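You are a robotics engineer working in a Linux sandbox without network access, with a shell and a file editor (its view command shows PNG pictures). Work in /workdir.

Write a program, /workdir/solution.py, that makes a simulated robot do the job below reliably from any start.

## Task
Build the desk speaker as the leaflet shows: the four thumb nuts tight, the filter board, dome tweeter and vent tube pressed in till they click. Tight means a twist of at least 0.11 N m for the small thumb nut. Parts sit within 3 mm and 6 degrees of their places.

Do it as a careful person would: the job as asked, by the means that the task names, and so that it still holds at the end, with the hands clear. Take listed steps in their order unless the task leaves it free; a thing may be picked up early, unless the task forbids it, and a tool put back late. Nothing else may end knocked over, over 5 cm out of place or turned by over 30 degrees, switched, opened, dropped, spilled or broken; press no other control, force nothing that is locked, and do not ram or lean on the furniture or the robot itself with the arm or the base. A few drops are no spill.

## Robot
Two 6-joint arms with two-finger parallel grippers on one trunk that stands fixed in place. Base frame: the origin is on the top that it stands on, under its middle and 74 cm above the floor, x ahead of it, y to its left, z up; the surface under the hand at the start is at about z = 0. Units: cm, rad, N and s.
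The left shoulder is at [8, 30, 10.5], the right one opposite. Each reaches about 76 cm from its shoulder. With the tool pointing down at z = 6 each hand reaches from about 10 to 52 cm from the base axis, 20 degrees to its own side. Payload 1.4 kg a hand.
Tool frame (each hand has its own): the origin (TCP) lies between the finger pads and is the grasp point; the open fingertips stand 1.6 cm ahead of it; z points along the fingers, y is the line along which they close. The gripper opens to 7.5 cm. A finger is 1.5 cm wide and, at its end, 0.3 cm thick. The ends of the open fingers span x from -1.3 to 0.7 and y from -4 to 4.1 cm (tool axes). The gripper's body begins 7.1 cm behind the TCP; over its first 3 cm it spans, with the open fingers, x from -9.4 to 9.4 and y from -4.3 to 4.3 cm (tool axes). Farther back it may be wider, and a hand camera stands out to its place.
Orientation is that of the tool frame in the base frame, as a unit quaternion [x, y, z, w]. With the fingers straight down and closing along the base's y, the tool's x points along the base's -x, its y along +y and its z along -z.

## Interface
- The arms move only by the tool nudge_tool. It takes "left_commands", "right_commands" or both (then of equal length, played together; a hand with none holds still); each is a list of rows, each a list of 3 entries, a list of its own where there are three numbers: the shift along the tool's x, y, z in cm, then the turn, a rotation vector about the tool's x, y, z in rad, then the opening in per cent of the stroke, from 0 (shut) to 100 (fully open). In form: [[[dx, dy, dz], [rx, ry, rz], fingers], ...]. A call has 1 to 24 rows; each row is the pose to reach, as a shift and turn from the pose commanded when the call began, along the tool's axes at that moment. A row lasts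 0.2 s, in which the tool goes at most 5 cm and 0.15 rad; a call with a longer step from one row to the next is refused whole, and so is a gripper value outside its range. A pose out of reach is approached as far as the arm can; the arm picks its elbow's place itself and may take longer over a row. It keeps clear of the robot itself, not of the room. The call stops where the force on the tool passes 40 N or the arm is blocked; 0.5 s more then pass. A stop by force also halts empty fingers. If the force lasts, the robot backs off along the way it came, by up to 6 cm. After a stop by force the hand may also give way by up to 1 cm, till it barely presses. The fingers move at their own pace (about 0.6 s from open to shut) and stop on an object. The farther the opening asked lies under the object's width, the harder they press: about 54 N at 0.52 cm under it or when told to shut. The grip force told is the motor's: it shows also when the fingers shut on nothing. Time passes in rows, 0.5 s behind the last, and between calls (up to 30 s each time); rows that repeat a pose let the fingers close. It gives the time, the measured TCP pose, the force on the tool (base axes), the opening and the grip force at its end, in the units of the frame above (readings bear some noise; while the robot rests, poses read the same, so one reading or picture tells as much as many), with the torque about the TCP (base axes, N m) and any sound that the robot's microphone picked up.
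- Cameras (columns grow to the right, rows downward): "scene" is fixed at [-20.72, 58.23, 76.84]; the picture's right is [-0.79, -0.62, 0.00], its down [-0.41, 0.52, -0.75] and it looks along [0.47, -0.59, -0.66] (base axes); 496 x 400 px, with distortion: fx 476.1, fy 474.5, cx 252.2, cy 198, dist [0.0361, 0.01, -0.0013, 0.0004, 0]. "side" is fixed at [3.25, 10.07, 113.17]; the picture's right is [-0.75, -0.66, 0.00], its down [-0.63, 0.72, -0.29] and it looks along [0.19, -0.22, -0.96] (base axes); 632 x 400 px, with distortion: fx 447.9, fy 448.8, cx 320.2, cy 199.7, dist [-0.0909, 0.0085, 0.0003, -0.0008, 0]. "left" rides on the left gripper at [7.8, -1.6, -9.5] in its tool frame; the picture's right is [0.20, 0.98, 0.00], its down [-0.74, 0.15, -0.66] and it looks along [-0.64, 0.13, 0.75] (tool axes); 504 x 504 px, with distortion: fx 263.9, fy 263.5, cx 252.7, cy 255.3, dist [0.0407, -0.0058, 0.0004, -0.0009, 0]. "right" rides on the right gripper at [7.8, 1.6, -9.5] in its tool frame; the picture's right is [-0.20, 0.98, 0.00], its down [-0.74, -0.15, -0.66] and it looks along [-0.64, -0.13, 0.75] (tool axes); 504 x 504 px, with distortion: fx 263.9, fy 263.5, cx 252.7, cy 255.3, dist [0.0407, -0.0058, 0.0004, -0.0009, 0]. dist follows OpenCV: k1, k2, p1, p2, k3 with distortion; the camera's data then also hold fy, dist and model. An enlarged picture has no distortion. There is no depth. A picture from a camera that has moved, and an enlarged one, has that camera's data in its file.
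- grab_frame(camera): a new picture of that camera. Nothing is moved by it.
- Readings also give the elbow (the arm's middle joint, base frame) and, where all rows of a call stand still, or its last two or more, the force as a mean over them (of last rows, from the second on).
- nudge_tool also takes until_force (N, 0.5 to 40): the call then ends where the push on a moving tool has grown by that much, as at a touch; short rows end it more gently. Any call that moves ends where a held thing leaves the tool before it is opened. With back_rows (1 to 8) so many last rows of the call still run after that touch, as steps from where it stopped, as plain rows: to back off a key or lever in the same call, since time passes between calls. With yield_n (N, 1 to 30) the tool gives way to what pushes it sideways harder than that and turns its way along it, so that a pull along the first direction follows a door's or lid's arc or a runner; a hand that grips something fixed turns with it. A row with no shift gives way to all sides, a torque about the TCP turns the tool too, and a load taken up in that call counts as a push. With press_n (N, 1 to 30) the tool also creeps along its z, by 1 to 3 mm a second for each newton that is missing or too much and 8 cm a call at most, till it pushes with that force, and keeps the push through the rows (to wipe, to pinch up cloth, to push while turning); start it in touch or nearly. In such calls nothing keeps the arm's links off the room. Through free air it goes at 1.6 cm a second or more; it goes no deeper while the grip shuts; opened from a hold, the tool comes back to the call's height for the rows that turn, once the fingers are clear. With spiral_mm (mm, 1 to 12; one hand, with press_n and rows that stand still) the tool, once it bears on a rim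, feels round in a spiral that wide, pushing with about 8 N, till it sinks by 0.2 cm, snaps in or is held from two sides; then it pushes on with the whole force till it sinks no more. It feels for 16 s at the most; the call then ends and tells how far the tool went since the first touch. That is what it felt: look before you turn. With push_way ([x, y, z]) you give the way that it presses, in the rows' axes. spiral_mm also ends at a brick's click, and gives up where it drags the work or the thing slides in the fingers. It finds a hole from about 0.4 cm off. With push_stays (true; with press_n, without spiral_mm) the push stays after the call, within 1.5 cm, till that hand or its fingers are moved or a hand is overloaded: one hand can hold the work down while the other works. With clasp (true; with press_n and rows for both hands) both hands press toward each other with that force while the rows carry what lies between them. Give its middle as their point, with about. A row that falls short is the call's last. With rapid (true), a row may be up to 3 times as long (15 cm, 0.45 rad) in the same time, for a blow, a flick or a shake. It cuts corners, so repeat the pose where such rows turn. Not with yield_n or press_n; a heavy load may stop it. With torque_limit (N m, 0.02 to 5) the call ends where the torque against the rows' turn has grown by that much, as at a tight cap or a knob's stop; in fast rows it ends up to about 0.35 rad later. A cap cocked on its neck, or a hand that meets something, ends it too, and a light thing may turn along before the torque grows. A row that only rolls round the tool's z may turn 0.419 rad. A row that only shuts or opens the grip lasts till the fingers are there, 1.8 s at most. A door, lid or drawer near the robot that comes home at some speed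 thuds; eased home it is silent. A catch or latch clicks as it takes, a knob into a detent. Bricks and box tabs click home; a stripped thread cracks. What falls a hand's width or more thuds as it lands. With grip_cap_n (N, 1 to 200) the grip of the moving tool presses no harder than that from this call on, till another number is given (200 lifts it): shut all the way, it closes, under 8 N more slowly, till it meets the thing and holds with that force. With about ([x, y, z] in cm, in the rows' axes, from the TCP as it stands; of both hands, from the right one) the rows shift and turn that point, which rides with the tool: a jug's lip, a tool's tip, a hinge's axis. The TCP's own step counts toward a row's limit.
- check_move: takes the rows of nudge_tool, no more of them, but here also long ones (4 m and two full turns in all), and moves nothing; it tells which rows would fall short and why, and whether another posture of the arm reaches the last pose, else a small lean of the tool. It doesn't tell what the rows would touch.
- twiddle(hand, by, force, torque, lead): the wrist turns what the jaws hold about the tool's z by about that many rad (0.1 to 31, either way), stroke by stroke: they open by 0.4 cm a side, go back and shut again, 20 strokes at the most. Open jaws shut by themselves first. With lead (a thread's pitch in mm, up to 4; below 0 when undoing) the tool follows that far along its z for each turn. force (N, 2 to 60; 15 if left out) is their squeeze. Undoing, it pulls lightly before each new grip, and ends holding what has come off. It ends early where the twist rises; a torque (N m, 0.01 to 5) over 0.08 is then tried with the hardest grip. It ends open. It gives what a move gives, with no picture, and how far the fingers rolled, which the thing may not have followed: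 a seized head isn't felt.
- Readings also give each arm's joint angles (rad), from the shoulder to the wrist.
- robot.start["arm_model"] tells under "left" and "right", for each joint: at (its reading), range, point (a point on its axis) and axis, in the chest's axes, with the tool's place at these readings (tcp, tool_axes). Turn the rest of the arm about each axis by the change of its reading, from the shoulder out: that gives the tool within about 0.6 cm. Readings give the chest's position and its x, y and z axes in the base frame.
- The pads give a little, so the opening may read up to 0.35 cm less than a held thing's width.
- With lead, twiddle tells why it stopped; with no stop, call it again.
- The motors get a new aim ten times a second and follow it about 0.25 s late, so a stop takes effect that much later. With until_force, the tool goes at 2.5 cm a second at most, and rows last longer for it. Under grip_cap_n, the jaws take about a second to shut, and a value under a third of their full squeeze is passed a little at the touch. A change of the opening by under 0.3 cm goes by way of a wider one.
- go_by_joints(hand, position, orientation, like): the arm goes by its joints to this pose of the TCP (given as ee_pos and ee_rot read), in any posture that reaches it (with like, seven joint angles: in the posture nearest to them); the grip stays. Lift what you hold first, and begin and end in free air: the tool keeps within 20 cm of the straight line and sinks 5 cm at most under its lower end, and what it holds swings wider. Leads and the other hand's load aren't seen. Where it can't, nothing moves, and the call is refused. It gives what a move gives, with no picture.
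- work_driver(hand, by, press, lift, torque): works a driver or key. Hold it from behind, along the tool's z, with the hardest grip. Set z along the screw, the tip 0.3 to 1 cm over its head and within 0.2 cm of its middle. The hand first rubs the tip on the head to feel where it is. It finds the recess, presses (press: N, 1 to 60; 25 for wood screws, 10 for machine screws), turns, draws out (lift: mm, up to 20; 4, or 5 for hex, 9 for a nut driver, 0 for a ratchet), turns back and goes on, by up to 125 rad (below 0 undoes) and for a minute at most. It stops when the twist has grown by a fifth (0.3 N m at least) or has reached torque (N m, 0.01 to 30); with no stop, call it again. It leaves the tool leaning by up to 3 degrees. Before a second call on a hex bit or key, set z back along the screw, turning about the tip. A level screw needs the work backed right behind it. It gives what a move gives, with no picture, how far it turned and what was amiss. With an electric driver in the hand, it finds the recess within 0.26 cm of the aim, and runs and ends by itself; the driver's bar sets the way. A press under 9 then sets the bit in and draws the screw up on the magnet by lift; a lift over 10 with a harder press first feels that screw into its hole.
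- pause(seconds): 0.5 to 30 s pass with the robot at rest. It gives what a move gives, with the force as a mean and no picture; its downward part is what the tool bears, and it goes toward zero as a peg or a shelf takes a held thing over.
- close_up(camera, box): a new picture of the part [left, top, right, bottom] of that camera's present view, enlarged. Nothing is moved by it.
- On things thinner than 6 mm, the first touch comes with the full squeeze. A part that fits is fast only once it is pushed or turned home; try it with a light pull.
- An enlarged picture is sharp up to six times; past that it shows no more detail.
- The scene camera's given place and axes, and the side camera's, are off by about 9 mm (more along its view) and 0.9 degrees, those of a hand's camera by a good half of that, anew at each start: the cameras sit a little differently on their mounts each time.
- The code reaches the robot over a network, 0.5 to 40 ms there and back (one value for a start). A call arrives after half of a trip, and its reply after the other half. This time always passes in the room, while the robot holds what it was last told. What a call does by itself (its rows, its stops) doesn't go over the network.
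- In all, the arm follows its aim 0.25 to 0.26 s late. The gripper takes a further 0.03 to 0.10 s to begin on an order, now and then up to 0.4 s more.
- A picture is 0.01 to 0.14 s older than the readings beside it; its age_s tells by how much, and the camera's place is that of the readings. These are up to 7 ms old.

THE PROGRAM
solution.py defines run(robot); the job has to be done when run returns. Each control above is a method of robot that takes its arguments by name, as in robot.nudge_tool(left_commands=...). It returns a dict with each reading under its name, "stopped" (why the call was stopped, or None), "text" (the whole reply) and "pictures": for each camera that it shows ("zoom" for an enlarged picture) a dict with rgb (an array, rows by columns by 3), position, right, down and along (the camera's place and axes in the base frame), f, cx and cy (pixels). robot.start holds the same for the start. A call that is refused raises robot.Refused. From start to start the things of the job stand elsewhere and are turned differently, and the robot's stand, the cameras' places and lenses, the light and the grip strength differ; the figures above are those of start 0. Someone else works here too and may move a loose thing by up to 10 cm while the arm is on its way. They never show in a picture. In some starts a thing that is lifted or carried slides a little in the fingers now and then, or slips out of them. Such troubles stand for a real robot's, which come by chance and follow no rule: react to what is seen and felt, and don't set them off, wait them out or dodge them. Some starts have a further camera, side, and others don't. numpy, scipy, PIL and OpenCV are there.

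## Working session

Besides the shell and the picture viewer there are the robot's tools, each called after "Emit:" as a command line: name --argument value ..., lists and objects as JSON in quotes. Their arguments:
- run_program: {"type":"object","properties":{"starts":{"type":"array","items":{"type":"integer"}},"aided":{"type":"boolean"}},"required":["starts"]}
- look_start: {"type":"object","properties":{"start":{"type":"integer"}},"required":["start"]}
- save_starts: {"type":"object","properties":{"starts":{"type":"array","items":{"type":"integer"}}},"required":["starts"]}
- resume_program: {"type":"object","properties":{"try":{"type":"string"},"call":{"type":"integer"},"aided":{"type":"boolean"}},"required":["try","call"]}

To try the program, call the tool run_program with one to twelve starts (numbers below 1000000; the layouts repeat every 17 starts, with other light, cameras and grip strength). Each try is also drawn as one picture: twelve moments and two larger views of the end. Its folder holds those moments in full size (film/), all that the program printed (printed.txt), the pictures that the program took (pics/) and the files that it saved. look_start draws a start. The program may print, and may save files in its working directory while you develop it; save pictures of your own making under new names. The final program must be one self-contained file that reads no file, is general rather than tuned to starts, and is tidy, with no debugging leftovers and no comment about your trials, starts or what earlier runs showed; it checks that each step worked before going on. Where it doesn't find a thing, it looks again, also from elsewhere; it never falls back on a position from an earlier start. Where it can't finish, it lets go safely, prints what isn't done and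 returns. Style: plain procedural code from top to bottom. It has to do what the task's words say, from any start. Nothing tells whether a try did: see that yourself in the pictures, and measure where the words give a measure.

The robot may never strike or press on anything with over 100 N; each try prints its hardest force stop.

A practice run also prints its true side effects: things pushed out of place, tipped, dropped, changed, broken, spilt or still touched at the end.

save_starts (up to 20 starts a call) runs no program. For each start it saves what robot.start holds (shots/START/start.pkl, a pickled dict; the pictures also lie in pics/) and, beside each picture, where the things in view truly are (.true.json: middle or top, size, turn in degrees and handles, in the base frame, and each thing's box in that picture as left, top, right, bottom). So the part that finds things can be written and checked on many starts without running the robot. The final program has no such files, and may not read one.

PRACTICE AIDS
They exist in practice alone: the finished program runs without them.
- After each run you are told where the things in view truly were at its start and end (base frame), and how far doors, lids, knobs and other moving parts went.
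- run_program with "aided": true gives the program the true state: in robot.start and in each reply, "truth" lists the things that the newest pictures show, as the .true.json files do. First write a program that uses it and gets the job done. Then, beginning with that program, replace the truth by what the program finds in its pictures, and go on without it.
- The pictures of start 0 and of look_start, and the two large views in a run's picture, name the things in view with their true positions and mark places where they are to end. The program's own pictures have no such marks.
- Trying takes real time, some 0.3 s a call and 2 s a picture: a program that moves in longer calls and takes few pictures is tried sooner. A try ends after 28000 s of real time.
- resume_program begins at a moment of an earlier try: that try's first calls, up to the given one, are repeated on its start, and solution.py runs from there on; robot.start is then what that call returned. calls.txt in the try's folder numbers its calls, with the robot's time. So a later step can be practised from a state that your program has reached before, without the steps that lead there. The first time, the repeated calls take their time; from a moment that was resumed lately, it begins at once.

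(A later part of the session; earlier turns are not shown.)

```bash
cd /workdir; ls; cat /tmp/sk.py; tail -5 solution.py; wc -l src/*.py; ls runs | tail -5
```

```text
dev
pics
runs
shots
solution.py
src
start0
DEV['skip']={s:tuple(range(2,15)) for s in (19,30,36,47)}
DEV['skip'].update({s:(1,2,8,9,10,11,12) for s in (54,56,65,77,78,72,75,68)})


DEV['skip']={s:tuple(range(2,15)) for s in (19,30,36,47)}
DEV['skip'].update({s:(1,2,8,9,10,11,12) for s in (54,56,65,77,78,72,75,68)})

   61 src/0head.py
   47 src/1arm.py
  135 src/2shapes.py
  126 src/3est.py
  183 src/4fit.py
  308 src/5see.py
  256 src/6move.py
   88 src/7survey.py
  141 src/8plan.py
  140 src/9hold.py
  358 src/9job.py
 1843 total
014_start61
014_start62
014_start63
014_start66
014_start67
```

Emit:
run_program --starts '[19,30,36,47,54,56,65,77,78,72,75,68]' --aided true

```text
start 19: the program ran to its end; ended at 285 s after 143 calls; force stops 0; side effects: none; picture: runs/015_start19/film.png
truly, at the start (base frame, cm): desk speaker cabinet middle [48.5, 15.0, 3.6], turned -72.0 degrees; damping ring middle [14.2, -22.1, 1.1], turned -116.0 degrees; window brace middle [29.5, 0.0, 3.6], turned -180.0 degrees; front baffle middle [65.6, -12.6, 2.0], turned -178.0 degrees; bass driver middle [75.5, 7.5, 3.5], turned 177.0 degrees; filter board middle [1.8, -14.6, 1.3], turned 146.0 degrees; small thumb nut middle [14.2, 3.2, 0.7], turned 126.0 degrees; small thumb nut middle [34.2, -15.0, 0.7], turned -163.0 degrees; small thumb nut middle [24.3, 10.9, 0.7], turned 104.0 degrees; small thumb nut middle [43.8, -16.7, 0.7], turned 66.0 degrees; dome tweeter middle [81.4, -26.4, 1.4], turned -70.0 degrees; bass vent tube middle [49.4, -2.6, 2.3], turned -136.0 degrees
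truly, at the end (base frame, cm): desk speaker cabinet middle [48.5, 15.0, 3.6], turned -72.0 degrees; damping ring middle [47.0, 19.4, 2.3], turned 36.0 degrees; window brace middle [29.5, 0.0, 3.6], turned -180.0 degrees; front baffle middle [65.6, -12.6, 2.0], turned -178.0 degrees; bass driver middle [75.5, 7.5, 3.5], turned 177.0 degrees; filter board middle [50.4, 9.1, 2.5], turned -72.0 degrees; small thumb nut middle [14.2, 3.2, 0.7], turned 126.0 degrees; small thumb nut middle [34.2, -15.0, 0.7], turned -163.0 degrees; small thumb nut middle [24.3, 10.9, 0.7], turned 104.0 degrees; small thumb nut middle [43.8, -16.7, 0.7], turned 66.0 degrees; dome tweeter middle [81.4, -26.4, 1.4], turned -70.0 degrees; bass vent tube middle [49.4, -2.6, 2.3], turned -136.0 degrees
The speaker is built.

start 30: the program ran to its end; ended at 276 s after 132 calls; force stops 0; side effects: none; picture: runs/015_start30/film.png
truly, at the start (base frame, cm): desk speaker cabinet middle [47.0, -12.4, 3.6], turned 1.0 degrees; damping ring middle [6.5, -10.2, 1.1], turned 40.0 degrees; window brace middle [24.5, -5.0, 3.6], turned -180.0 degrees; walnut dowel middle [48.6, 2.6, 1.5], turned 142.0 degrees; walnut dowel middle [26.7, 13.7, 1.5], turned -84.0 degrees; walnut dowel middle [-5.7, -4.6, 1.5], turned 29.0 degrees; walnut dowel middle [35.1, -23.6, 1.5], turned 78.0 degrees; front baffle middle [73.7, -18.0, 2.5], turned -180.0 degrees; bass driver middle [55.7, 15.4, 3.5], turned -154.0 degrees; filter board middle [26.9, -20.1, 1.3], turned 177.0 degrees; small thumb nut middle [-1.2, -25.6, 0.7], turned -175.0 degrees; small thumb nut middle [30.5, 3.1, 0.7], turned -65.0 degrees; small thumb nut middle [31.1, -7.5, 0.7], turned 156.0 degrees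; small thumb nut middle [10.8, 8.8, 0.7], turned 86.0 degrees; dome tweeter middle [70.4, -5.6, 1.4], turned 103.0 degrees; bass vent tube middle [20.3, -19.1, 2.3], turned -163.0 degrees
truly, at the end (base frame, cm): desk speaker cabinet middle [47.0, -12.4, 3.6], turned 1.0 degrees; damping ring middle [42.4, -12.6, 2.3], turned -5.0 degrees; window brace middle [24.5, -5.0, 3.6], turned -180.0 degrees; walnut dowel middle [48.6, 2.6, 1.5], turned 142.0 degrees; walnut dowel middle [26.7, 13.7, 1.5], turned -84.0 degrees; walnut dowel middle [-5.7, -4.6, 1.5], turned 29.0 degrees; walnut dowel middle [35.1, -23.6, 1.5], turned 78.0 degrees; front baffle middle [73.7, -18.0, 2.5], turned -180.0 degrees; bass driver middle [55.7, 15.4, 3.5], turned -154.0 degrees; filter board middle [53.2, -12.4, 2.5], turned 0.0 degrees; small thumb nut middle [-1.2, -25.6, 0.7], turned -175.0 degrees; small thumb nut middle [30.5, 3.1, 0.7], turned -65.0 degrees; small thumb nut middle [31.1, -7.5, 0.7], turned 156.0 degrees; small thumb nut middle [10.8, 8.8, 0.7], turned 86.0 degrees; dome tweeter middle [70.4, -5.6, 1.4], turned 103.0 degrees; bass vent tube middle [20.3, -19.1, 2.3], turned -163.0 degrees
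The speaker is built.

start 36: the program ran to its end; ended at 335 s after 176 calls; force stops 0; side effects: none; picture: runs/015_start36/film.png
truly, at the start (base frame, cm): desk speaker cabinet middle [48.5, 15.0, 3.6], turned -72.0 degrees; damping ring middle [14.2, -22.1, 1.1], turned -116.0 degrees; window brace middle [29.5, 0.0, 3.6], turned -180.0 degrees; front baffle middle [65.6, -12.6, 2.0], turned -178.0 degrees; bass driver middle [75.5, 7.5, 3.5], turned 177.0 degrees; filter board middle [1.8, -14.6, 1.3], turned 146.0 degrees; small thumb nut middle [34.2, -15.0, 0.7], turned -163.0 degrees; small thumb nut middle [43.8, -16.7, 0.7], turned 66.0 degrees; dome tweeter middle [81.4, -26.4, 1.4], turned -70.0 degrees; bass vent tube middle [49.4, -2.6, 2.3], turned -136.0 degrees
truly, at the end (base frame, cm): desk speaker cabinet middle [48.5, 15.0, 3.6], turned -72.0 degrees; damping ring middle [47.1, 19.4, 2.3], turned 35.0 degrees; window brace middle [29.5, 0.0, 3.6], turned -180.0 degrees; front baffle middle [65.6, -12.6, 2.0], turned -178.0 degrees; bass driver middle [75.5, 7.5, 3.5], turned 177.0 degrees; filter board middle [50.4, 9.1, 2.5], turned -72.0 degrees; dome tweeter middle [81.4, -26.4, 1.4], turned -70.0 degrees; bass vent tube middle [49.4, -2.6, 2.3], turned -136.0 degrees
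The speaker is built.

start 47: the program ran to its end; ended at 259 s after 134 calls; force stops 0; side effects: none; picture: runs/015_start47/film.png
truly, at the start (base frame, cm): desk speaker cabinet middle [47.0, -12.4, 3.6], turned 1.0 degrees; damping ring middle [6.5, -10.2, 1.1], turned 40.0 degrees; window brace middle [24.5, -5.0, 3.6], turned -180.0 degrees; walnut dowel middle [48.6, 2.6, 1.5], turned 142.0 degrees; walnut dowel middle [26.7, 13.7, 1.5], turned -84.0 degrees; walnut dowel middle [-5.7, -4.6, 1.5], turned 29.0 degrees; walnut dowel middle [35.1, -23.6, 1.5], turned 78.0 degrees; front baffle middle [73.7, -18.0, 2.5], turned -180.0 degrees; bass driver middle [55.7, 15.4, 3.5], turned -154.0 degrees; filter board middle [26.9, -20.1, 1.3], turned 177.0 degrees; small thumb nut middle [-1.2, -25.6, 0.7], turned -175.0 degrees; small thumb nut middle [30.5, 3.1, 0.7], turned -65.0 degrees; small thumb nut middle [31.1, -7.5, 0.7], turned 156.0 degrees; small thumb nut middle [10.8, 8.8, 0.7], turned 86.0 degrees; dome tweeter middle [70.4, -5.6, 1.4], turned 103.0 degrees; bass vent tube middle [20.3, -19.1, 2.3], turned -163.0 degrees
truly, at the end (base frame, cm): desk speaker cabinet middle [47.0, -12.4, 3.6], turned 1.0 degrees; damping ring middle [42.4, -12.4, 2.3], turned -3.0 degrees; window brace middle [24.5, -5.0, 3.6], turned -180.0 degrees; walnut dowel middle [48.6, 2.6, 1.5], turned 142.0 degrees; walnut dowel middle [26.7, 13.7, 1.5], turned -84.0 degrees; walnut dowel middle [-5.7, -4.6, 1.5], turned 29.0 degrees; walnut dowel middle [35.1, -23.6, 1.5], turned 78.0 degrees; front baffle middle [73.7, -18.0, 2.5], turned -180.0 degrees; bass driver middle [55.7, 15.4, 3.5], turned -154.0 degrees; filter board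 middle [53.2, -12.3, 2.5], turned 1.0 degrees; small thumb nut middle [-1.2, -25.6, 0.7], turned -175.0 degrees; small thumb nut middle [30.5, 3.1, 0.7], turned -65.0 degrees; small thumb nut middle [31.1, -7.5, 0.7], turned 156.0 degrees; small thumb nut middle [10.8, 8.8, 0.7], turned 86.0 degrees; dome tweeter middle [70.4, -5.6, 1.4], turned 103.0 degrees; bass vent tube middle [20.3, -19.1, 2.3], turned -163.0 degrees
The speaker is built.

start 54: the program ran to its end; ended at 382 s after 240 calls; force stops 0; side effects: none; picture: runs/015_start54/film.png
truly, at the start (base frame, cm): desk speaker cabinet middle [16.0, -3.7, 3.6], turned 78.0 degrees; damping ring middle [44.5, -46.1, 1.1], turned -172.0 degrees; window brace middle [30.0, -20.5, 3.6], turned -90.0 degrees; walnut dowel middle [44.0, -12.2, 1.5], turned 20.0 degrees; walnut dowel middle [37.3, -12.9, 1.5], turned -56.0 degrees; walnut dowel middle [29.9, 10.7, 1.5], turned 64.0 degrees; walnut dowel middle [41.2, -14.1, 1.5], turned 101.0 degrees; front baffle middle [43.0, 28.7, 2.5], turned -90.0 degrees; bass driver middle [17.2, 18.8, 3.5], turned -108.0 degrees; filter board middle [45.7, -27.9, 1.3], turned -76.0 degrees; small thumb nut middle [44.1, -40.5, 0.7], turned 162.0 degrees; small thumb nut middle [31.1, -37.1, 0.7], turned 29.0 degrees; small thumb nut middle [25.1, -43.8, 0.7], turned 62.0 degrees; small thumb nut middle [31.2, -7.8, 0.7], turned -4.0 degrees; dome tweeter middle [24.0, 34.3, 1.4], turned 14.0 degrees; bass vent tube middle [45.9, -3.6, 2.3], turned 136.0 degrees
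truly, at the end (base frame, cm): desk speaker cabinet middle [16.0, -3.7, 3.6], turned 78.0 degrees; damping ring middle [44.5, -46.1, 1.1], turned -172.0 degrees; window brace middle [30.0, -20.5, 3.6], turned -90.0 degrees; walnut dowel middle [12.5, 7.7, 6.9], turned 83.0 degrees; walnut dowel middle [8.1, -12.4, 6.9], turned 92.0 degrees; walnut dowel middle [23.8, 5.2, 6.9], turned 133.0 degrees; front baffle middle [16.0, -3.6, 8.5], turned 77.0 degrees; bass driver middle [17.2, 18.8, 3.5], turned -108.0 degrees; filter board middle [17.3, 2.4, 2.5], turned 77.0 degrees; small thumb nut middle [44.1, -40.5, 0.7], turned 162.0 degrees; small thumb nut middle [31.1, -37.1, 0.7], turned 29.0 degrees; small thumb nut middle [25.1, -43.8, 0.7], turned 62.0 degrees; small thumb nut middle [31.2, -7.8, 0.7], turned -4.0 degrees; dome tweeter middle [14.7, 3.1, 8.0], turned -74.0 degrees; bass vent tube middle [20.6, 1.7, 7.1], turned 123.0 degrees
The speaker is built.

start 56: the program ran to its end; ended at 472 s after 278 calls; force stops 0; side effects: none; picture: runs/015_start56/film.png
truly, at the start (base frame, cm): desk speaker cabinet middle [24.6, 1.9, 3.6], turned -82.0 degrees; damping ring middle [47.9, -5.8, 1.1], turned 54.0 degrees; window brace middle [35.0, -15.5, 3.6], turned -90.0 degrees; walnut dowel middle [41.3, -37.1, 1.5], turned -48.0 degrees; walnut dowel middle [52.6, -19.3, 1.5], turned -139.0 degrees; walnut dowel middle [20.9, -28.3, 1.5], turned 52.0 degrees; walnut dowel middle [49.3, -44.0, 1.5], turned -19.0 degrees; front baffle middle [48.0, 33.7, 2.5], turned -90.0 degrees; bass driver middle [21.0, 30.3, 3.5], turned 113.0 degrees; filter board middle [40.5, 10.3, 1.3], turned -25.0 degrees; small thumb nut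 middle [46.4, -22.8, 0.7], turned -124.0 degrees; small thumb nut middle [42.3, -29.4, 0.7], turned -22.0 degrees; small thumb nut middle [59.4, -25.7, 0.7], turned -86.0 degrees; small thumb nut middle [25.9, -37.7, 0.7], turned 57.0 degrees; dome tweeter middle [24.4, 44.1, 1.4], turned -87.0 degrees; bass vent tube middle [49.7, -30.3, 2.3], turned 25.0 degrees
truly, at the end (base frame, cm): desk speaker cabinet middle [24.6, 1.9, 3.6], turned -82.0 degrees; damping ring middle [47.9, -5.8, 1.1], turned 54.0 degrees; window brace middle [35.0, -15.5, 3.6], turned -90.0 degrees; walnut dowel middle [20.4, -9.2, 6.9], turned 19.0 degrees; walnut dowel middle [31.9, -7.5, 6.9], turned 35.0 degrees; front baffle middle [24.6, 1.8, 8.5], turned -82.0 degrees; bass driver middle [21.0, 30.3, 3.5], turned 113.0 degrees; small thumb nut middle [46.4, -22.8, 0.7], turned -124.0 degrees; small thumb nut middle [42.3, -29.4, 0.7], turned -22.0 degrees; small thumb nut middle [25.9, -37.7, 0.7], turned 57.0 degrees; dome tweeter middle [28.2, -3.9, 8.0], turned 163.0 degrees; bass vent tube middle [22.1, -4.8, 7.1], turned 80.0 degrees
The speaker is built.

start 65: the program ran to its end; ended at 471 s after 272 calls; force stops 0; side effects: none; picture: runs/015_start65/film.png
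truly, at the start (base frame, cm): desk speaker cabinet middle [31.1, 26.1, 3.6], turned 5.0 degrees; damping ring middle [32.7, 12.6, 1.1], turned -145.0 degrees; window brace middle [35.0, 4.5, 3.6], turned -90.0 degrees; walnut dowel middle [58.2, -18.0, 1.5], turned 103.0 degrees; walnut dowel middle [41.0, 13.3, 1.5], turned 176.0 degrees; walnut dowel middle [33.2, -19.6, 1.5], turned 119.0 degrees; walnut dowel middle [22.6, 11.9, 1.5], turned -18.0 degrees; front baffle middle [40.8, 66.2, 2.2], turned -88.0 degrees; bass driver middle [39.1, 45.9, 3.5], turned -75.0 degrees; filter board middle [46.4, 11.3, 1.3], turned 71.0 degrees; small thumb nut middle [57.6, -0.9, 0.7], turned 139.0 degrees; small thumb nut middle [15.8, 20.0, 0.7], turned 86.0 degrees; small thumb nut middle [36.1, -9.5, 0.7], turned -108.0 degrees; small thumb nut middle [23.8, 8.5, 0.7], turned 68.0 degrees; dome tweeter middle [14.8, 48.3, 1.4], turned -125.0 degrees; bass vent tube middle [47.7, 19.8, 2.3], turned 69.0 degrees
truly, at the end (base frame, cm): desk speaker cabinet middle [31.1, 26.1, 3.6], turned 5.0 degrees; damping ring middle [32.7, 12.6, 1.1], turned -145.0 degrees; window brace middle [35.0, 4.5, 3.6], turned -90.0 degrees; walnut dowel middle [41.8, 21.2, 6.9], turned 130.0 degrees; walnut dowel middle [40.8, 32.8, 6.9], turned 32.0 degrees; front baffle middle [31.0, 26.1, 8.5], turned 5.0 degrees; bass driver middle [29.5, 46.3, 3.5], turned -72.0 degrees; filter board middle [37.3, 26.6, 2.5], turned 5.0 degrees; small thumb nut middle [57.6, -0.9, 0.7], turned 139.0 degrees; small thumb nut middle [15.8, 20.0, 0.7], turned 86.0 degrees; small thumb nut middle [36.1, -9.5, 0.7], turned -108.0 degrees; small thumb nut middle [23.8, 8.5, 0.7], turned 68.0 degrees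; dome tweeter middle [37.0, 29.3, 8.0], turned 178.0 degrees; bass vent tube middle [37.5, 23.2, 7.1], turned 59.0 degrees
The speaker is built.

start 77: the program ran to its end; ended at 494 s after 312 calls; force stops 0; side effects: none; picture: runs/015_start77/film.png
truly, at the start (base frame, cm): desk speaker cabinet middle [19.0, 20.4, 3.6], turned -128.0 degrees; damping ring middle [2.4, -16.1, 1.1], turned -146.0 degrees; window brace middle [17.3, -3.9, 3.6], turned -135.0 degrees; walnut dowel middle [15.2, -14.9, 1.5], turned -114.0 degrees; walnut dowel middle [6.5, -3.4, 1.5], turned 27.0 degrees; walnut dowel middle [29.1, -5.7, 1.5], turned -28.0 degrees; walnut dowel middle [26.6, 13.2, 1.5], turned -25.0 degrees; front baffle middle [67.1, 22.8, 2.5], turned -34.0 degrees; bass driver middle [34.9, 34.9, 3.5], turned 32.0 degrees; filter board middle [34.2, 11.1, 1.3], turned -48.0 degrees; small thumb nut middle [35.3, -7.3, 0.7], turned 30.0 degrees; small thumb nut middle [19.5, -21.7, 0.7], turned -50.0 degrees; small thumb nut middle [28.0, -15.3, 0.7], turned -78.0 degrees; small thumb nut middle [18.0, -26.0, 0.7], turned -176.0 degrees; dome tweeter middle [58.7, 39.8, 1.4], turned 147.0 degrees; bass vent tube middle [42.5, -0.1, 2.3], turned -144.0 degrees
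truly, at the end (base frame, cm): desk speaker cabinet middle [19.0, 20.4, 3.6], turned -128.0 degrees; damping ring middle [2.4, -16.1, 1.1], turned -146.0 degrees; window brace middle [17.3, -3.9, 3.6], turned -135.0 degrees; walnut dowel middle [17.1, 8.7, 6.9], turned -73.0 degrees; walnut dowel middle [8.0, 15.9, 6.9], turned 49.0 degrees; front baffle middle [18.9, 20.4, 8.5], turned -128.0 degrees; bass driver middle [34.9, 34.9, 3.5], turned 32.0 degrees; filter board middle [15.1, 15.5, 2.5], turned -129.0 degrees; small thumb nut middle [35.3, -7.3, 0.7], turned 30.0 degrees; small thumb nut middle [19.5, -21.7, 0.7], turned -50.0 degrees; small thumb nut middle [28.0, -15.3, 0.7], turned -78.0 degrees; small thumb nut middle [18.0, -26.0, 0.7], turned -176.0 degrees; dome tweeter middle [17.2, 13.9, 8.0], turned 63.0 degrees; bass vent tube middle [12.4, 17.7, 7.1], turned -137.0 degrees; leaflet middle [54.9, -11.4, 13.3], turned -130.0 degrees
The speaker is built.

start 78: the program ran to its end; ended at 563 s after 300 calls; force stops 0; side effects: none; picture: runs/015_start78/film.png
truly, at the start (base frame, cm): desk speaker cabinet middle [34.2, 14.1, 3.6], turned 1.0 degrees; damping ring middle [48.1, -3.4, 1.1], turned -157.0 degrees; window brace middle [35.0, 4.5, 3.6], turned -90.0 degrees; walnut dowel middle [18.5, 9.4, 1.5], turned -111.0 degrees; walnut dowel middle [50.1, 2.1, 1.5], turned 85.0 degrees; walnut dowel middle [32.4, 27.1, 1.5], turned -14.0 degrees; walnut dowel middle [47.9, 14.2, 1.5], turned 150.0 degrees; front baffle middle [50.7, 59.4, 2.5], turned -78.0 degrees; bass driver middle [28.9, 46.8, 3.5], turned 129.0 degrees; filter board middle [45.6, -20.4, 1.3], turned -121.0 degrees; small thumb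 nut middle [37.1, -14.8, 0.7], turned 115.0 degrees; small thumb nut middle [54.3, -11.9, 0.7], turned -126.0 degrees; small thumb nut middle [24.4, -7.9, 0.7], turned 85.0 degrees; small thumb nut middle [14.5, 17.1, 0.7], turned -107.0 degrees; dome tweeter middle [44.6, 27.7, 1.4], turned -145.0 degrees; bass vent tube middle [27.9, 26.9, 2.3], turned 78.0 degrees
truly, at the end (base frame, cm): desk speaker cabinet middle [34.2, 14.1, 3.6], turned 1.0 degrees; damping ring middle [48.1, -3.4, 1.1], turned -157.0 degrees; window brace middle [35.0, 4.5, 3.6], turned -90.0 degrees; walnut dowel middle [44.6, 8.4, 6.9], turned 85.0 degrees; walnut dowel middle [47.9, 14.2, 1.5], turned 150.0 degrees; front baffle middle [34.2, 14.1, 8.5], turned 0.0 degrees; bass driver middle [28.9, 46.8, 3.5], turned 129.0 degrees; filter board middle [40.4, 14.2, 2.5], turned 1.0 degrees; small thumb nut middle [37.1, -14.8, 0.7], turned 115.0 degrees; small thumb nut middle [54.3, -11.9, 0.7], turned -126.0 degrees; small thumb nut middle [24.4, -7.9, 0.7], turned 85.0 degrees; small thumb nut middle [14.5, 17.1, 0.7], turned -107.0 degrees; dome tweeter middle [40.4, 16.9, 8.0], turned -158.0 degrees; bass vent tube middle [40.4, 10.8, 7.1], turned 64.0 degrees
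The speaker is built.

start 72: the program ran to its end; ended at 292 s after 154 calls; force stops 0; side effects: none; picture: runs/015_start72/film.png
truly, at the start (base frame, cm): desk speaker cabinet middle [33.7, 24.2, 3.6], turned -92.0 degrees; damping ring middle [53.9, -15.7, 1.1], turned -1.0 degrees; window brace middle [35.0, 4.5, 3.6], turned -90.0 degrees; walnut dowel middle [38.6, -16.7, 1.5], turned 134.0 degrees; walnut dowel middle [41.2, -9.9, 1.5], turned 11.0 degrees; walnut dowel middle [47.3, -5.1, 1.5], turned 8.0 degrees; front baffle middle [53.5, 59.7, 2.5], turned -131.0 degrees; bass driver middle [25.5, 46.7, 3.5], turned -85.0 degrees; filter board middle [19.3, 18.5, 1.3], turned 82.0 degrees; small thumb nut middle [27.5, -22.0, 0.7], turned 65.0 degrees; small thumb nut middle [20.7, 11.1, 0.7], turned 172.0 degrees; small thumb nut middle [23.6, 2.2, 0.7], turned 79.0 degrees; small thumb nut middle [46.9, 8.1, 0.7], turned -89.0 degrees; dome tweeter middle [13.6, 46.7, 1.4], turned 12.0 degrees; bass vent tube middle [26.3, 8.7, 2.3], turned -95.0 degrees; leaflet middle [62.9, 18.8, 13.3], turned -96.0 degrees
truly, at the end (base frame, cm): desk speaker cabinet middle [33.7, 24.2, 3.6], turned -92.0 degrees; damping ring middle [53.9, -15.7, 1.1], turned -1.0 degrees; window brace middle [35.0, 4.5, 3.6], turned -90.0 degrees; walnut dowel middle [27.5, 14.1, 6.9], turned 178.0 degrees; walnut dowel middle [41.2, -9.9, 1.5], turned 11.0 degrees; walnut dowel middle [39.8, 34.3, 6.9], turned 50.0 degrees; front baffle middle [53.5, 59.8, 2.5], turned -131.0 degrees; bass driver middle [25.5, 46.7, 3.5], turned -85.0 degrees; filter board middle [33.4, 18.0, 2.5], turned -92.0 degrees; small thumb nut middle [20.7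, 11.1, 0.7], turned 172.0 degrees; small thumb nut middle [23.6, 2.2, 0.7], turned 79.0 degrees; small thumb nut middle [46.9, 8.1, 0.7], turned -89.0 degrees; dome tweeter middle [13.6, 46.7, 1.4], turned 12.0 degrees; bass vent tube middle [26.3, 8.7, 2.3], turned -95.0 degrees
Not done: baffle, driver, nut, nut, nut, nut, tube, tweeter.

start 75: the program ran to its end; ended at 436 s after 259 calls; force stops 0; side effects: none; picture: runs/015_start75/film.png
truly, at the start (base frame, cm): desk speaker cabinet middle [22.9, -4.9, 3.6], turned -8.0 degrees; damping ring middle [51.9, -47.6, 1.1], turned 33.0 degrees; window brace middle [35.0, -25.5, 3.6], turned -90.0 degrees; walnut dowel middle [20.8, -22.2, 1.5], turned 123.0 degrees; walnut dowel middle [26.3, -20.0, 1.5], turned -28.0 degrees; walnut dowel middle [36.9, -45.1, 1.5], turned 72.0 degrees; walnut dowel middle [41.4, -19.4, 1.5], turned -148.0 degrees; front baffle middle [48.0, 23.7, 2.5], turned -90.0 degrees; bass driver middle [30.1, 14.3, 3.5], turned -101.0 degrees; filter board middle [60.6, -42.1, 1.3], turned -109.0 degrees; small thumb nut middle [39.4, -39.7, 0.7], turned 153.0 degrees; small thumb nut middle [53.3, -18.6, 0.7], turned 27.0 degrees; small thumb nut middle [33.0, -40.9, 0.7], turned 87.0 degrees; small thumb nut middle [41.0, -11.3, 0.7], turned 49.0 degrees; dome tweeter middle [30.0, 30.1, 1.4], turned -73.0 degrees; bass vent tube middle [48.4, -35.5, 2.3], turned 17.0 degrees
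truly, at the end (base frame, cm): desk speaker cabinet middle [22.9, -4.9, 3.6], turned -8.0 degrees; damping ring middle [51.9, -47.6, 1.1], turned 33.0 degrees; window brace middle [35.0, -25.5, 3.6], turned -90.0 degrees; walnut dowel middle [33.9, -0.7, 6.9], turned 138.0 degrees; walnut dowel middle [32.2, -12.2, 6.9], turned -133.0 degrees; front baffle middle [22.9, -5.0, 8.5], turned -8.0 degrees; bass driver middle [30.1, 14.3, 3.5], turned -101.0 degrees; filter board middle [29.0, -5.8, 2.5], turned -8.0 degrees; small thumb nut middle [39.4, -39.7, 0.7], turned 153.0 degrees; small thumb nut middle [53.3, -18.6, 0.7], turned 27.0 degrees; small thumb nut middle [33.0, -40.9, 0.7], turned 87.0 degrees; small thumb nut middle [41.0, -11.3, 0.7], turned 49.0 degrees; dome tweeter middle [29.4, -3.2, 8.0], turned -127.0 degrees; bass vent tube middle [28.5, -9.2, 7.1], turned 67.0 degrees
The speaker is built.

start 68: the program ran to its end; ended at 652 s after 257 calls; force stops 1, the hardest at 41 N; side effects: none; picture: runs/015_start68/film.png
truly, at the start (base frame, cm): desk speaker cabinet middle [18.9, -12.8, 3.6], turned 95.0 degrees; damping ring middle [54.1, -47.3, 1.1], turned 64.0 degrees; window brace middle [35.0, -25.5, 3.6], turned -90.0 degrees; walnut dowel middle [52.7, -24.6, 1.5], turned 3.0 degrees; walnut dowel middle [43.4, -36.2, 1.5], turned 70.0 degrees; walnut dowel middle [23.9, -30.2, 1.5], turned -117.0 degrees; walnut dowel middle [26.3, -33.6, 1.5], turned -37.0 degrees; front baffle middle [28.8, 31.6, 1.9], turned -177.0 degrees; bass driver middle [25.0, 7.4, 3.5], turned -175.0 degrees; filter board middle [46.1, -18.4, 1.3], turned -16.0 degrees; small thumb nut middle [29.8, -4.4, 0.7], turned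 56.0 degrees; small thumb nut middle [50.8, -34.2, 0.7], turned -95.0 degrees; small thumb nut middle [19.3, -39.5, 0.7], turned -120.0 degrees; small thumb nut middle [47.5, -44.2, 0.7], turned -127.0 degrees; dome tweeter middle [46.0, -0.6, 1.4], turned 160.0 degrees; bass vent tube middle [47.3, -8.6, 2.3], turned 12.0 degrees
truly, at the end (base frame, cm): desk speaker cabinet middle [18.9, -12.8, 3.6], turned 95.0 degrees; damping ring middle [54.1, -47.3, 1.1], turned 64.0 degrees; window brace middle [35.0, -25.5, 3.6], turned -90.0 degrees; walnut dowel middle [52.7, -24.6, 1.5], turned 3.0 degrees; walnut dowel middle [43.4, -36.2, 1.5], turned 70.0 degrees; walnut dowel middle [25.6, -22.5, 6.9], turned -97.0 degrees; walnut dowel middle [14.1, -23.6, 6.9], turned 72.0 degrees; front baffle middle [12.6, 5.8, 4.0], turned 7.0 degrees; bass driver middle [25.3, 7.3, 3.5], turned -177.0 degrees; filter board middle [18.3, -6.6, 2.5], turned 95.0 degrees; small thumb nut middle [29.8, -4.4, 0.7], turned 56.0 degrees; small thumb nut middle [50.8, -34.2, 0.7], turned -95.0 degrees; small thumb nut middle [19.3, -39.5, 0.7], turned -120.0 degrees; small thumb nut middle [47.5, -44.2, 0.7], turned -127.0 degrees; dome tweeter middle [46.0, -0.6, 1.4], turned 160.0 degrees; bass vent tube middle [47.3, -8.6, 2.3], turned 12.0 degrees
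Not done: baffle, driver, nut, nut, nut, nut, tube, tweeter.
```

```bash
cd /workdir; dev/sum.sh 015; cat runs/015_start72/log.txt | tail -80
```

```text
19 BEGIN |0:r0>**l24* lost(board) *l24**eep+|1:l24l24ep+ || t=284.9 calls [143] rss 201 cpu 61 wall 482
30 BEGIN **|0:r0>r24*ep?|1:r8ep?!? || t=276.2 calls [132] rss 201 cpu 60 wall 466
36 BEGIN |0:r0>**l24* lost(board) *l24**ep+|1:l24l24l24l24**eeeep+ || t=335.1 calls [176] rss 200 cpu 62 wall 560
47 BEGIN |0:r0>r24eep?|1:r8ep?!+ || t=259.1 calls [134] rss 204 cpu 49 wall 440
54 BEGIN |0:r16ep?|3:r0ep+|4:r8ep+|5:l0 lost(dowel) r8ep+|6:r8ep+|7:l8ep+|13:l24ep+|14:l0ep+ || t=382.4 calls [240] rss 200 cpu 59 wall 652
56 BEGIN |0:l16ep+|3:l0 lost(dowel) r8*ep+|4:r24eep+|5:r0ep+|6:r8eep+|7:l8ep+|13:r8ep+|14:l8ep+ || t=472.4 calls [278] rss 210 cpu 80 wall 761
65 BEGIN |0:l8eep+|3:l0ep+|4:l32ep+|5:r48eep?!+|6:l0ep+|7:l16ep+|13: MOVED(driver) l8ep+|14:l0ep+ || t=471.4 calls [272] rss 212 cpu 77 wall 766
68 BEGIN |0:r16eeep?|3:r0ep+|4:r0*ep+|5:r8*~r0*~r0*~r0*~r0*~r0*~r8*~r0*~r8*~r0*~r0*~r0*~ FAILED(5) |6:r0*~r0*~r0*~r8*~r0*~r8*~r0*~r0*~r0*~r0*~r0*~r8*~ FAILED(6) |7:l8*~*~*~*~*~*~**l8*l8*l8 MOVED(driver)  lost(baffle) r32*~r8*~r32*~l8*~*~*~*~*~*~**r8*~r8*~r8*~l8*~*~*~*~*~*~ lost(baffle)  lost(driver)  FAILED(7)  || t=652.4 calls [257] rss 199 cpu 512 wall 1331
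72 BEGIN |0:l0eep?|3:l-8ep+|4:NOPLANl24ep+|5:r24ep+|6:NOPLAN FAILED(6) |7:l40l16l40l40l40l40l40l40l40l40l40l40 FAILED(7)  || t=291.5 calls [154] rss 204 cpu 80 wall 508
75 BEGIN |0:r24>r0ep+|3:r0ep+|4:r0ep+|5:r0ep+|6:r8ep+|7:l8ep+|13:r8ep+|14:l8ep+ || t=435.8 calls [259] rss 200 cpu 65 wall 741
77 BEGIN |0:l0 SLID(board) ep+|3:l0ep+|4:l8ep+|5:r-32*ep+!+|6:r8*ep?!?|7:l24>l8ep+|13:l16ep+!+!+!+l0ep+|14:l24ep+ || t=494.1 calls [312] rss 201 cpu 81 wall 847
78 BEGIN *|0:r0>l0ep+|3:l0ep+|4:l0ep+|5:l16ep+|6: FAILED(6) |7:l16ep+|13:l8ep POP +!+|14:l0ep+!+ || t=562.8 calls [300] rss 212 cpu 97 wall 875
[135] nudge_tool right t=242.8 rows 5 {'until_force': 6} at [26.5  14.42  9.78] lag [ 0.05 -0.05 -1.86] F [-0.6, -1.7, -0.2] gap 0.66 51.6 stopped in row 2 (right hand): the force on the tool changed b
[135] PUSH dowel [0.01 0.06 0.69] [-0.03  0.15  0.04]
[136] nudge_tool right t=243.9 rows 2  at [26.49 14.42  9.8 ] lag [ 0.07 -0.07 -0.03] F [-0.3, 1.3, -0.7] gap 2.07 0.1 
[137] nudge_tool right t=245.1 rows 3  at [26.47 14.42 13.23] lag [ 0.02 -0.02 -0.34] F [-1.7, -3.0, -2.1] gap 2.07 0.0 
[138] fit right pic53 cabinet loose share 0.75 col 0.95 blur 1.9 d [-0.03 -0.07  0.04] [-0.   0.   0.1]
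[138] fit right pic53 dowel loose share 0.79 col 1.00 blur 8.9 d [ 0.01 -0.   -0.34] [-0.2  0.1  0. ]
[138] PLACED dowel True [ 0.01 -0.    0.01] [-0.2   0.12 -0.  ] False TRUE in cabinet [10.31 -5.84  6.9 ] foot [5.4, 8.4] yaw 270 tilt 0 cabinet [33.7, 24.2, 3.6] -92.0
[138] CHECKPOINT step 6 call 138 cpu 57 wall 433
[139] fit scene pic54 cabinet loose share 0.84 col 0.96 blur 0.5 d [ 0.06 -0.01 -0.  ] [-0.  -0.   0.1]
[139] fit scene pic54 baffle loose share 0.61 col 0.97 blur 0.2 d [-0.   -0.    0.01] [-0.  0.  0.]
[139] fit scene pic54 driver loose share 0.80 col 0.83 blur 0.1 d [ 0.01  0.   -0.01] [-0. -0. -0.]
[139] bolts 89.5 0.1629970370115465 0.018659788075185188 3.7472642355095505
[139] leaflet 1.841279 (array([52., 21.]), np.float64(-6.000000000000001))
[140] fit side pic55 cabinet loose share 0.81 col 0.97 blur 0.3 d [-0.04  0.04  0.01] [-0. -0.  0.]
[140] fit side pic55 baffle loose share 0.64 col 0.89 blur 0.1 d [-0. -0.  0.] [ 0.  0. -0.]
[140] fit side pic55 driver loose share 1.00 col 0.88 blur 0.1 d [ 0.   -0.01 -0.01] [ 0. -0.  0.]
[140] bolts 89.5 0.5162229512943931 0.06014062714587555 4.173204200386647
[140] leaflet 1.856628 (array([52., 20.]), np.float64(-3.0000000000000004))
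[140] PLAN dowel None
[140] FAILED 6 dowel
[140] CHECKPOINT step 7 call 140 cpu 76 wall 464
[141] fit scene pic56 cabinet loose share 0.85 col 0.97 blur 0.2 d [ 0.02 -0.01 -0.  ] [-0. -0.  0.]
[141] fit scene pic56 baffle loose share 0.61 col 0.96 blur 0.1 d [-0.   -0.    0.01] [-0.  0. -0.]
[141] fit scene pic56 driver loose share 0.80 col 0.82 blur 0.1 d [ 0.01  0.   -0.01] [-0. -0. -0.]
[141] bolts 89.5 0.16440683978478932 0.03576805102789149 3.747389204171213
[141] leaflet 1.8267441 (array([52., 21.]), np.float64(-6.000000000000001))
[142] fit side pic57 cabinet loose share 0.81 col 0.97 blur 0.2 d [-0.01  0.01  0.01] [-0. -0. -0.]
[142] fit side pic57 baffle loose share 0.63 col 0.89 blur 0.1 d [-0. -0.  0.] [ 0.  0. -0.]
[142] fit side pic57 driver loose share 1.00 col 0.89 blur 0.1 d [ 0.   -0.01 -0.  ] [ 0. -0.  0.]
[142] bolts 89.75 0.5027575077283924 0.016480521778283144 4.173179797971156
[142] leaflet 1.8537209 (array([52., 20.]), np.float64(-3.0000000000000004))
[142] PLAN baffle ('left', 0, 40, 0, True, 2.55)
[142] travel right [-0.36 -0.18  1.49  1.2   1.59  0.05] 57
[143] nudge_tool right t=270.8 rows 18  at [ 34.45 -39.97  26.37] lag [-0.19 -0.12 -0.2 ] F [1.8, 0.0, 1.4] gap 2.07 0.1 
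[143] PLAN baffle ('left', 2, 16, 12, True, 3.27)
[143] travel left [-0.56  1.02  0.52  1.37  1.6   0.3 ] 50
[144] nudge_tool left t=273.7 rows 11  at [47.53 55.86  6.58] lag [ 0.18  0.06 -0.1 ] F [1.0, 1.1, 1.1] gap 4.37 0.0 
[145] fit left pic58 baffle loose share 0.72 col 1.00 blur 3.3 d [ 0.01 -0.07  0.37] [-0.1  0.3  0.1]
[146] nudge_tool left t=276.6 rows 11  at [48.03 55.99  3.45] lag [-0.06  0.04  0.11] F [1.2, 0.9, 0.1] gap 4.37 0.1 
[147] fit left pic59 baffle loose share 0.72 col 0.99 blur 0.9 d [ 0.02 -0.09  0.04] [-0.1 -0.1 -0.1]
[148] nudge_tool left t=279.1 rows 9  at [47.93 55.94  2.89] lag [0.02 0.1  0.26] F [6.5, 4.8, 0.0] gap 4.37 0.1 
[148] settle [0.03 0.1  0.25] [ 0.24 -0.3   0.04]
[149] nudge_tool left t=281.4 rows 9  at [48.15 56.09  3.6 ] lag [-0.15 -0.08 -0.52] F [0.0, -0.1, 0.2] gap 4.37 0.2 
[149] settle [-0.2  -0.05 -0.47] [-0.2   0.53 -0.11]
[150] nudge_tool left t=283.8 rows 9  at [47.76 55.89  2.57] lag [0.2  0.11 0.63] F [-3.1, -2.0, -1.0] gap 4.37 0.1 
[150] settle [0.21 0.16 0.57] [ 0.33 -0.74  0.06]
[151] nudge_tool left t=285.3 rows 2  at [47.8  55.91  2.55] lag [-0.03 -0.02  0.01] F [-2.6, -1.1, -0.6] gap 3.66 52.1 
[152] nudge_tool left t=286.5 rows 2  at [47.81 55.91  2.48] lag [-0.05 -0.02  0.09] F [1.7, 1.5, 0.0] gap 4.37 0.0 
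[153] nudge_tool left t=287.8 rows 4  at [47.91 55.97  7.24] lag [-0.15 -0.18 -0.7 ] F [-5.4, -3.7, -1.4] gap 4.37 0.0 
[153] PLAN baffle ('left', 0, 40, 0, True, 4.18)
[153] PLAN baffle ('left', 0, 40, 0, True, 5.58)
[153] PLAN baffle ('left', 0, 40, 0, True, 6.98)
[153] PLAN baffle ('left', 0, 40, 0, True, 8.38)
[153] PLAN baffle ('left', 0, 40, 0, True, 9.78)
[153] PLAN baffle ('left', 0, 40, 0, True, 11.18)
[153] PLAN baffle ('left', 0, 40, 0, True, 12.58)
[153] PLAN baffle ('left', 0, 40, 0, True, 13.98)
[153] PLAN baffle ('left', 0, 40, 0, True, 15.38)
[153] PLAN baffle ('left', 0, 40, 0, True, 16.78)
[153] FAILED 7 baffle
[153] travel left [-0.71 -0.16  1.5   1.17  1.5  -0.  ] 50
[154] nudge_tool left t=291.5 rows 11  at [28.81 49.19 25.69] lag [ 0.04  0.06 -0.25] F [0.0, -0.3, 0.8] gap 6.86 0.1 
[154] end cabinet loose [32.83 24.88 -0.06] err [-0.87  0.7  -0.06] tilt 0
[154] end baffle loose [52.29 60.61  0.82] err [-1.1   0.85 -0.38] tilt 5
[154] end holder loose [34.42  5.18  0.03] 
[154] end driver loose [24.57 47.38  0.09] err [-0.93  0.69 -0.05] tilt 0
[154] end brace loose [34.43  5.14  0.61] err [-0.57  0.67 -0.04] tilt 0
[154] end ring loose [ 53.46 -14.85  -0.  ] err [-0.44  0.85 -0.  ] tilt 0
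[154] end tweeter loose [12.73 47.04 -0.01] err [-0.87  0.34 -0.06] tilt 0
[154] end tube loose [25.63  9.3   0.01] err [-0.67  0.6  -0.04] tilt 0
[154] end board fitted [32.66 18.69  1.16] err [-0.74  0.7  -0.04] tilt 0
[154] end nut loose [20.07 11.67 -0.  ] err [-0.63  0.57 -0.  ] tilt 0
[154] end nut loose [22.99  2.77 -0.01] err [-0.61  0.57 -0.01] tilt 0
[154] end nut loose [46.18  8.87 -0.01] err [-0.72  0.77 -0.01] tilt 0
[154] end nut loose [ 27.19 -21.36  -0.  ] err [-0.31  0.64 -0.  ] tilt 0
[154] end dowel fitted [27.3  35.36  5.29] err [-0.9   0.66 -0.11] tilt 0
[154] end dowel loose [53.01 49.7   0.  ] err [13.21 15.4  -5.4 ] tilt 0
[154] end dowel fitted [38.9  35.05  5.3 ] err [-0.91  0.75 -0.1 ] tilt 0
[154] end dowel fitted [26.75 14.76  5.37] err [-0.75  0.67 -0.03] tilt 0
[154] rss 204 cpu 80.126972189 pics 59 wall 508.2076334953308
```

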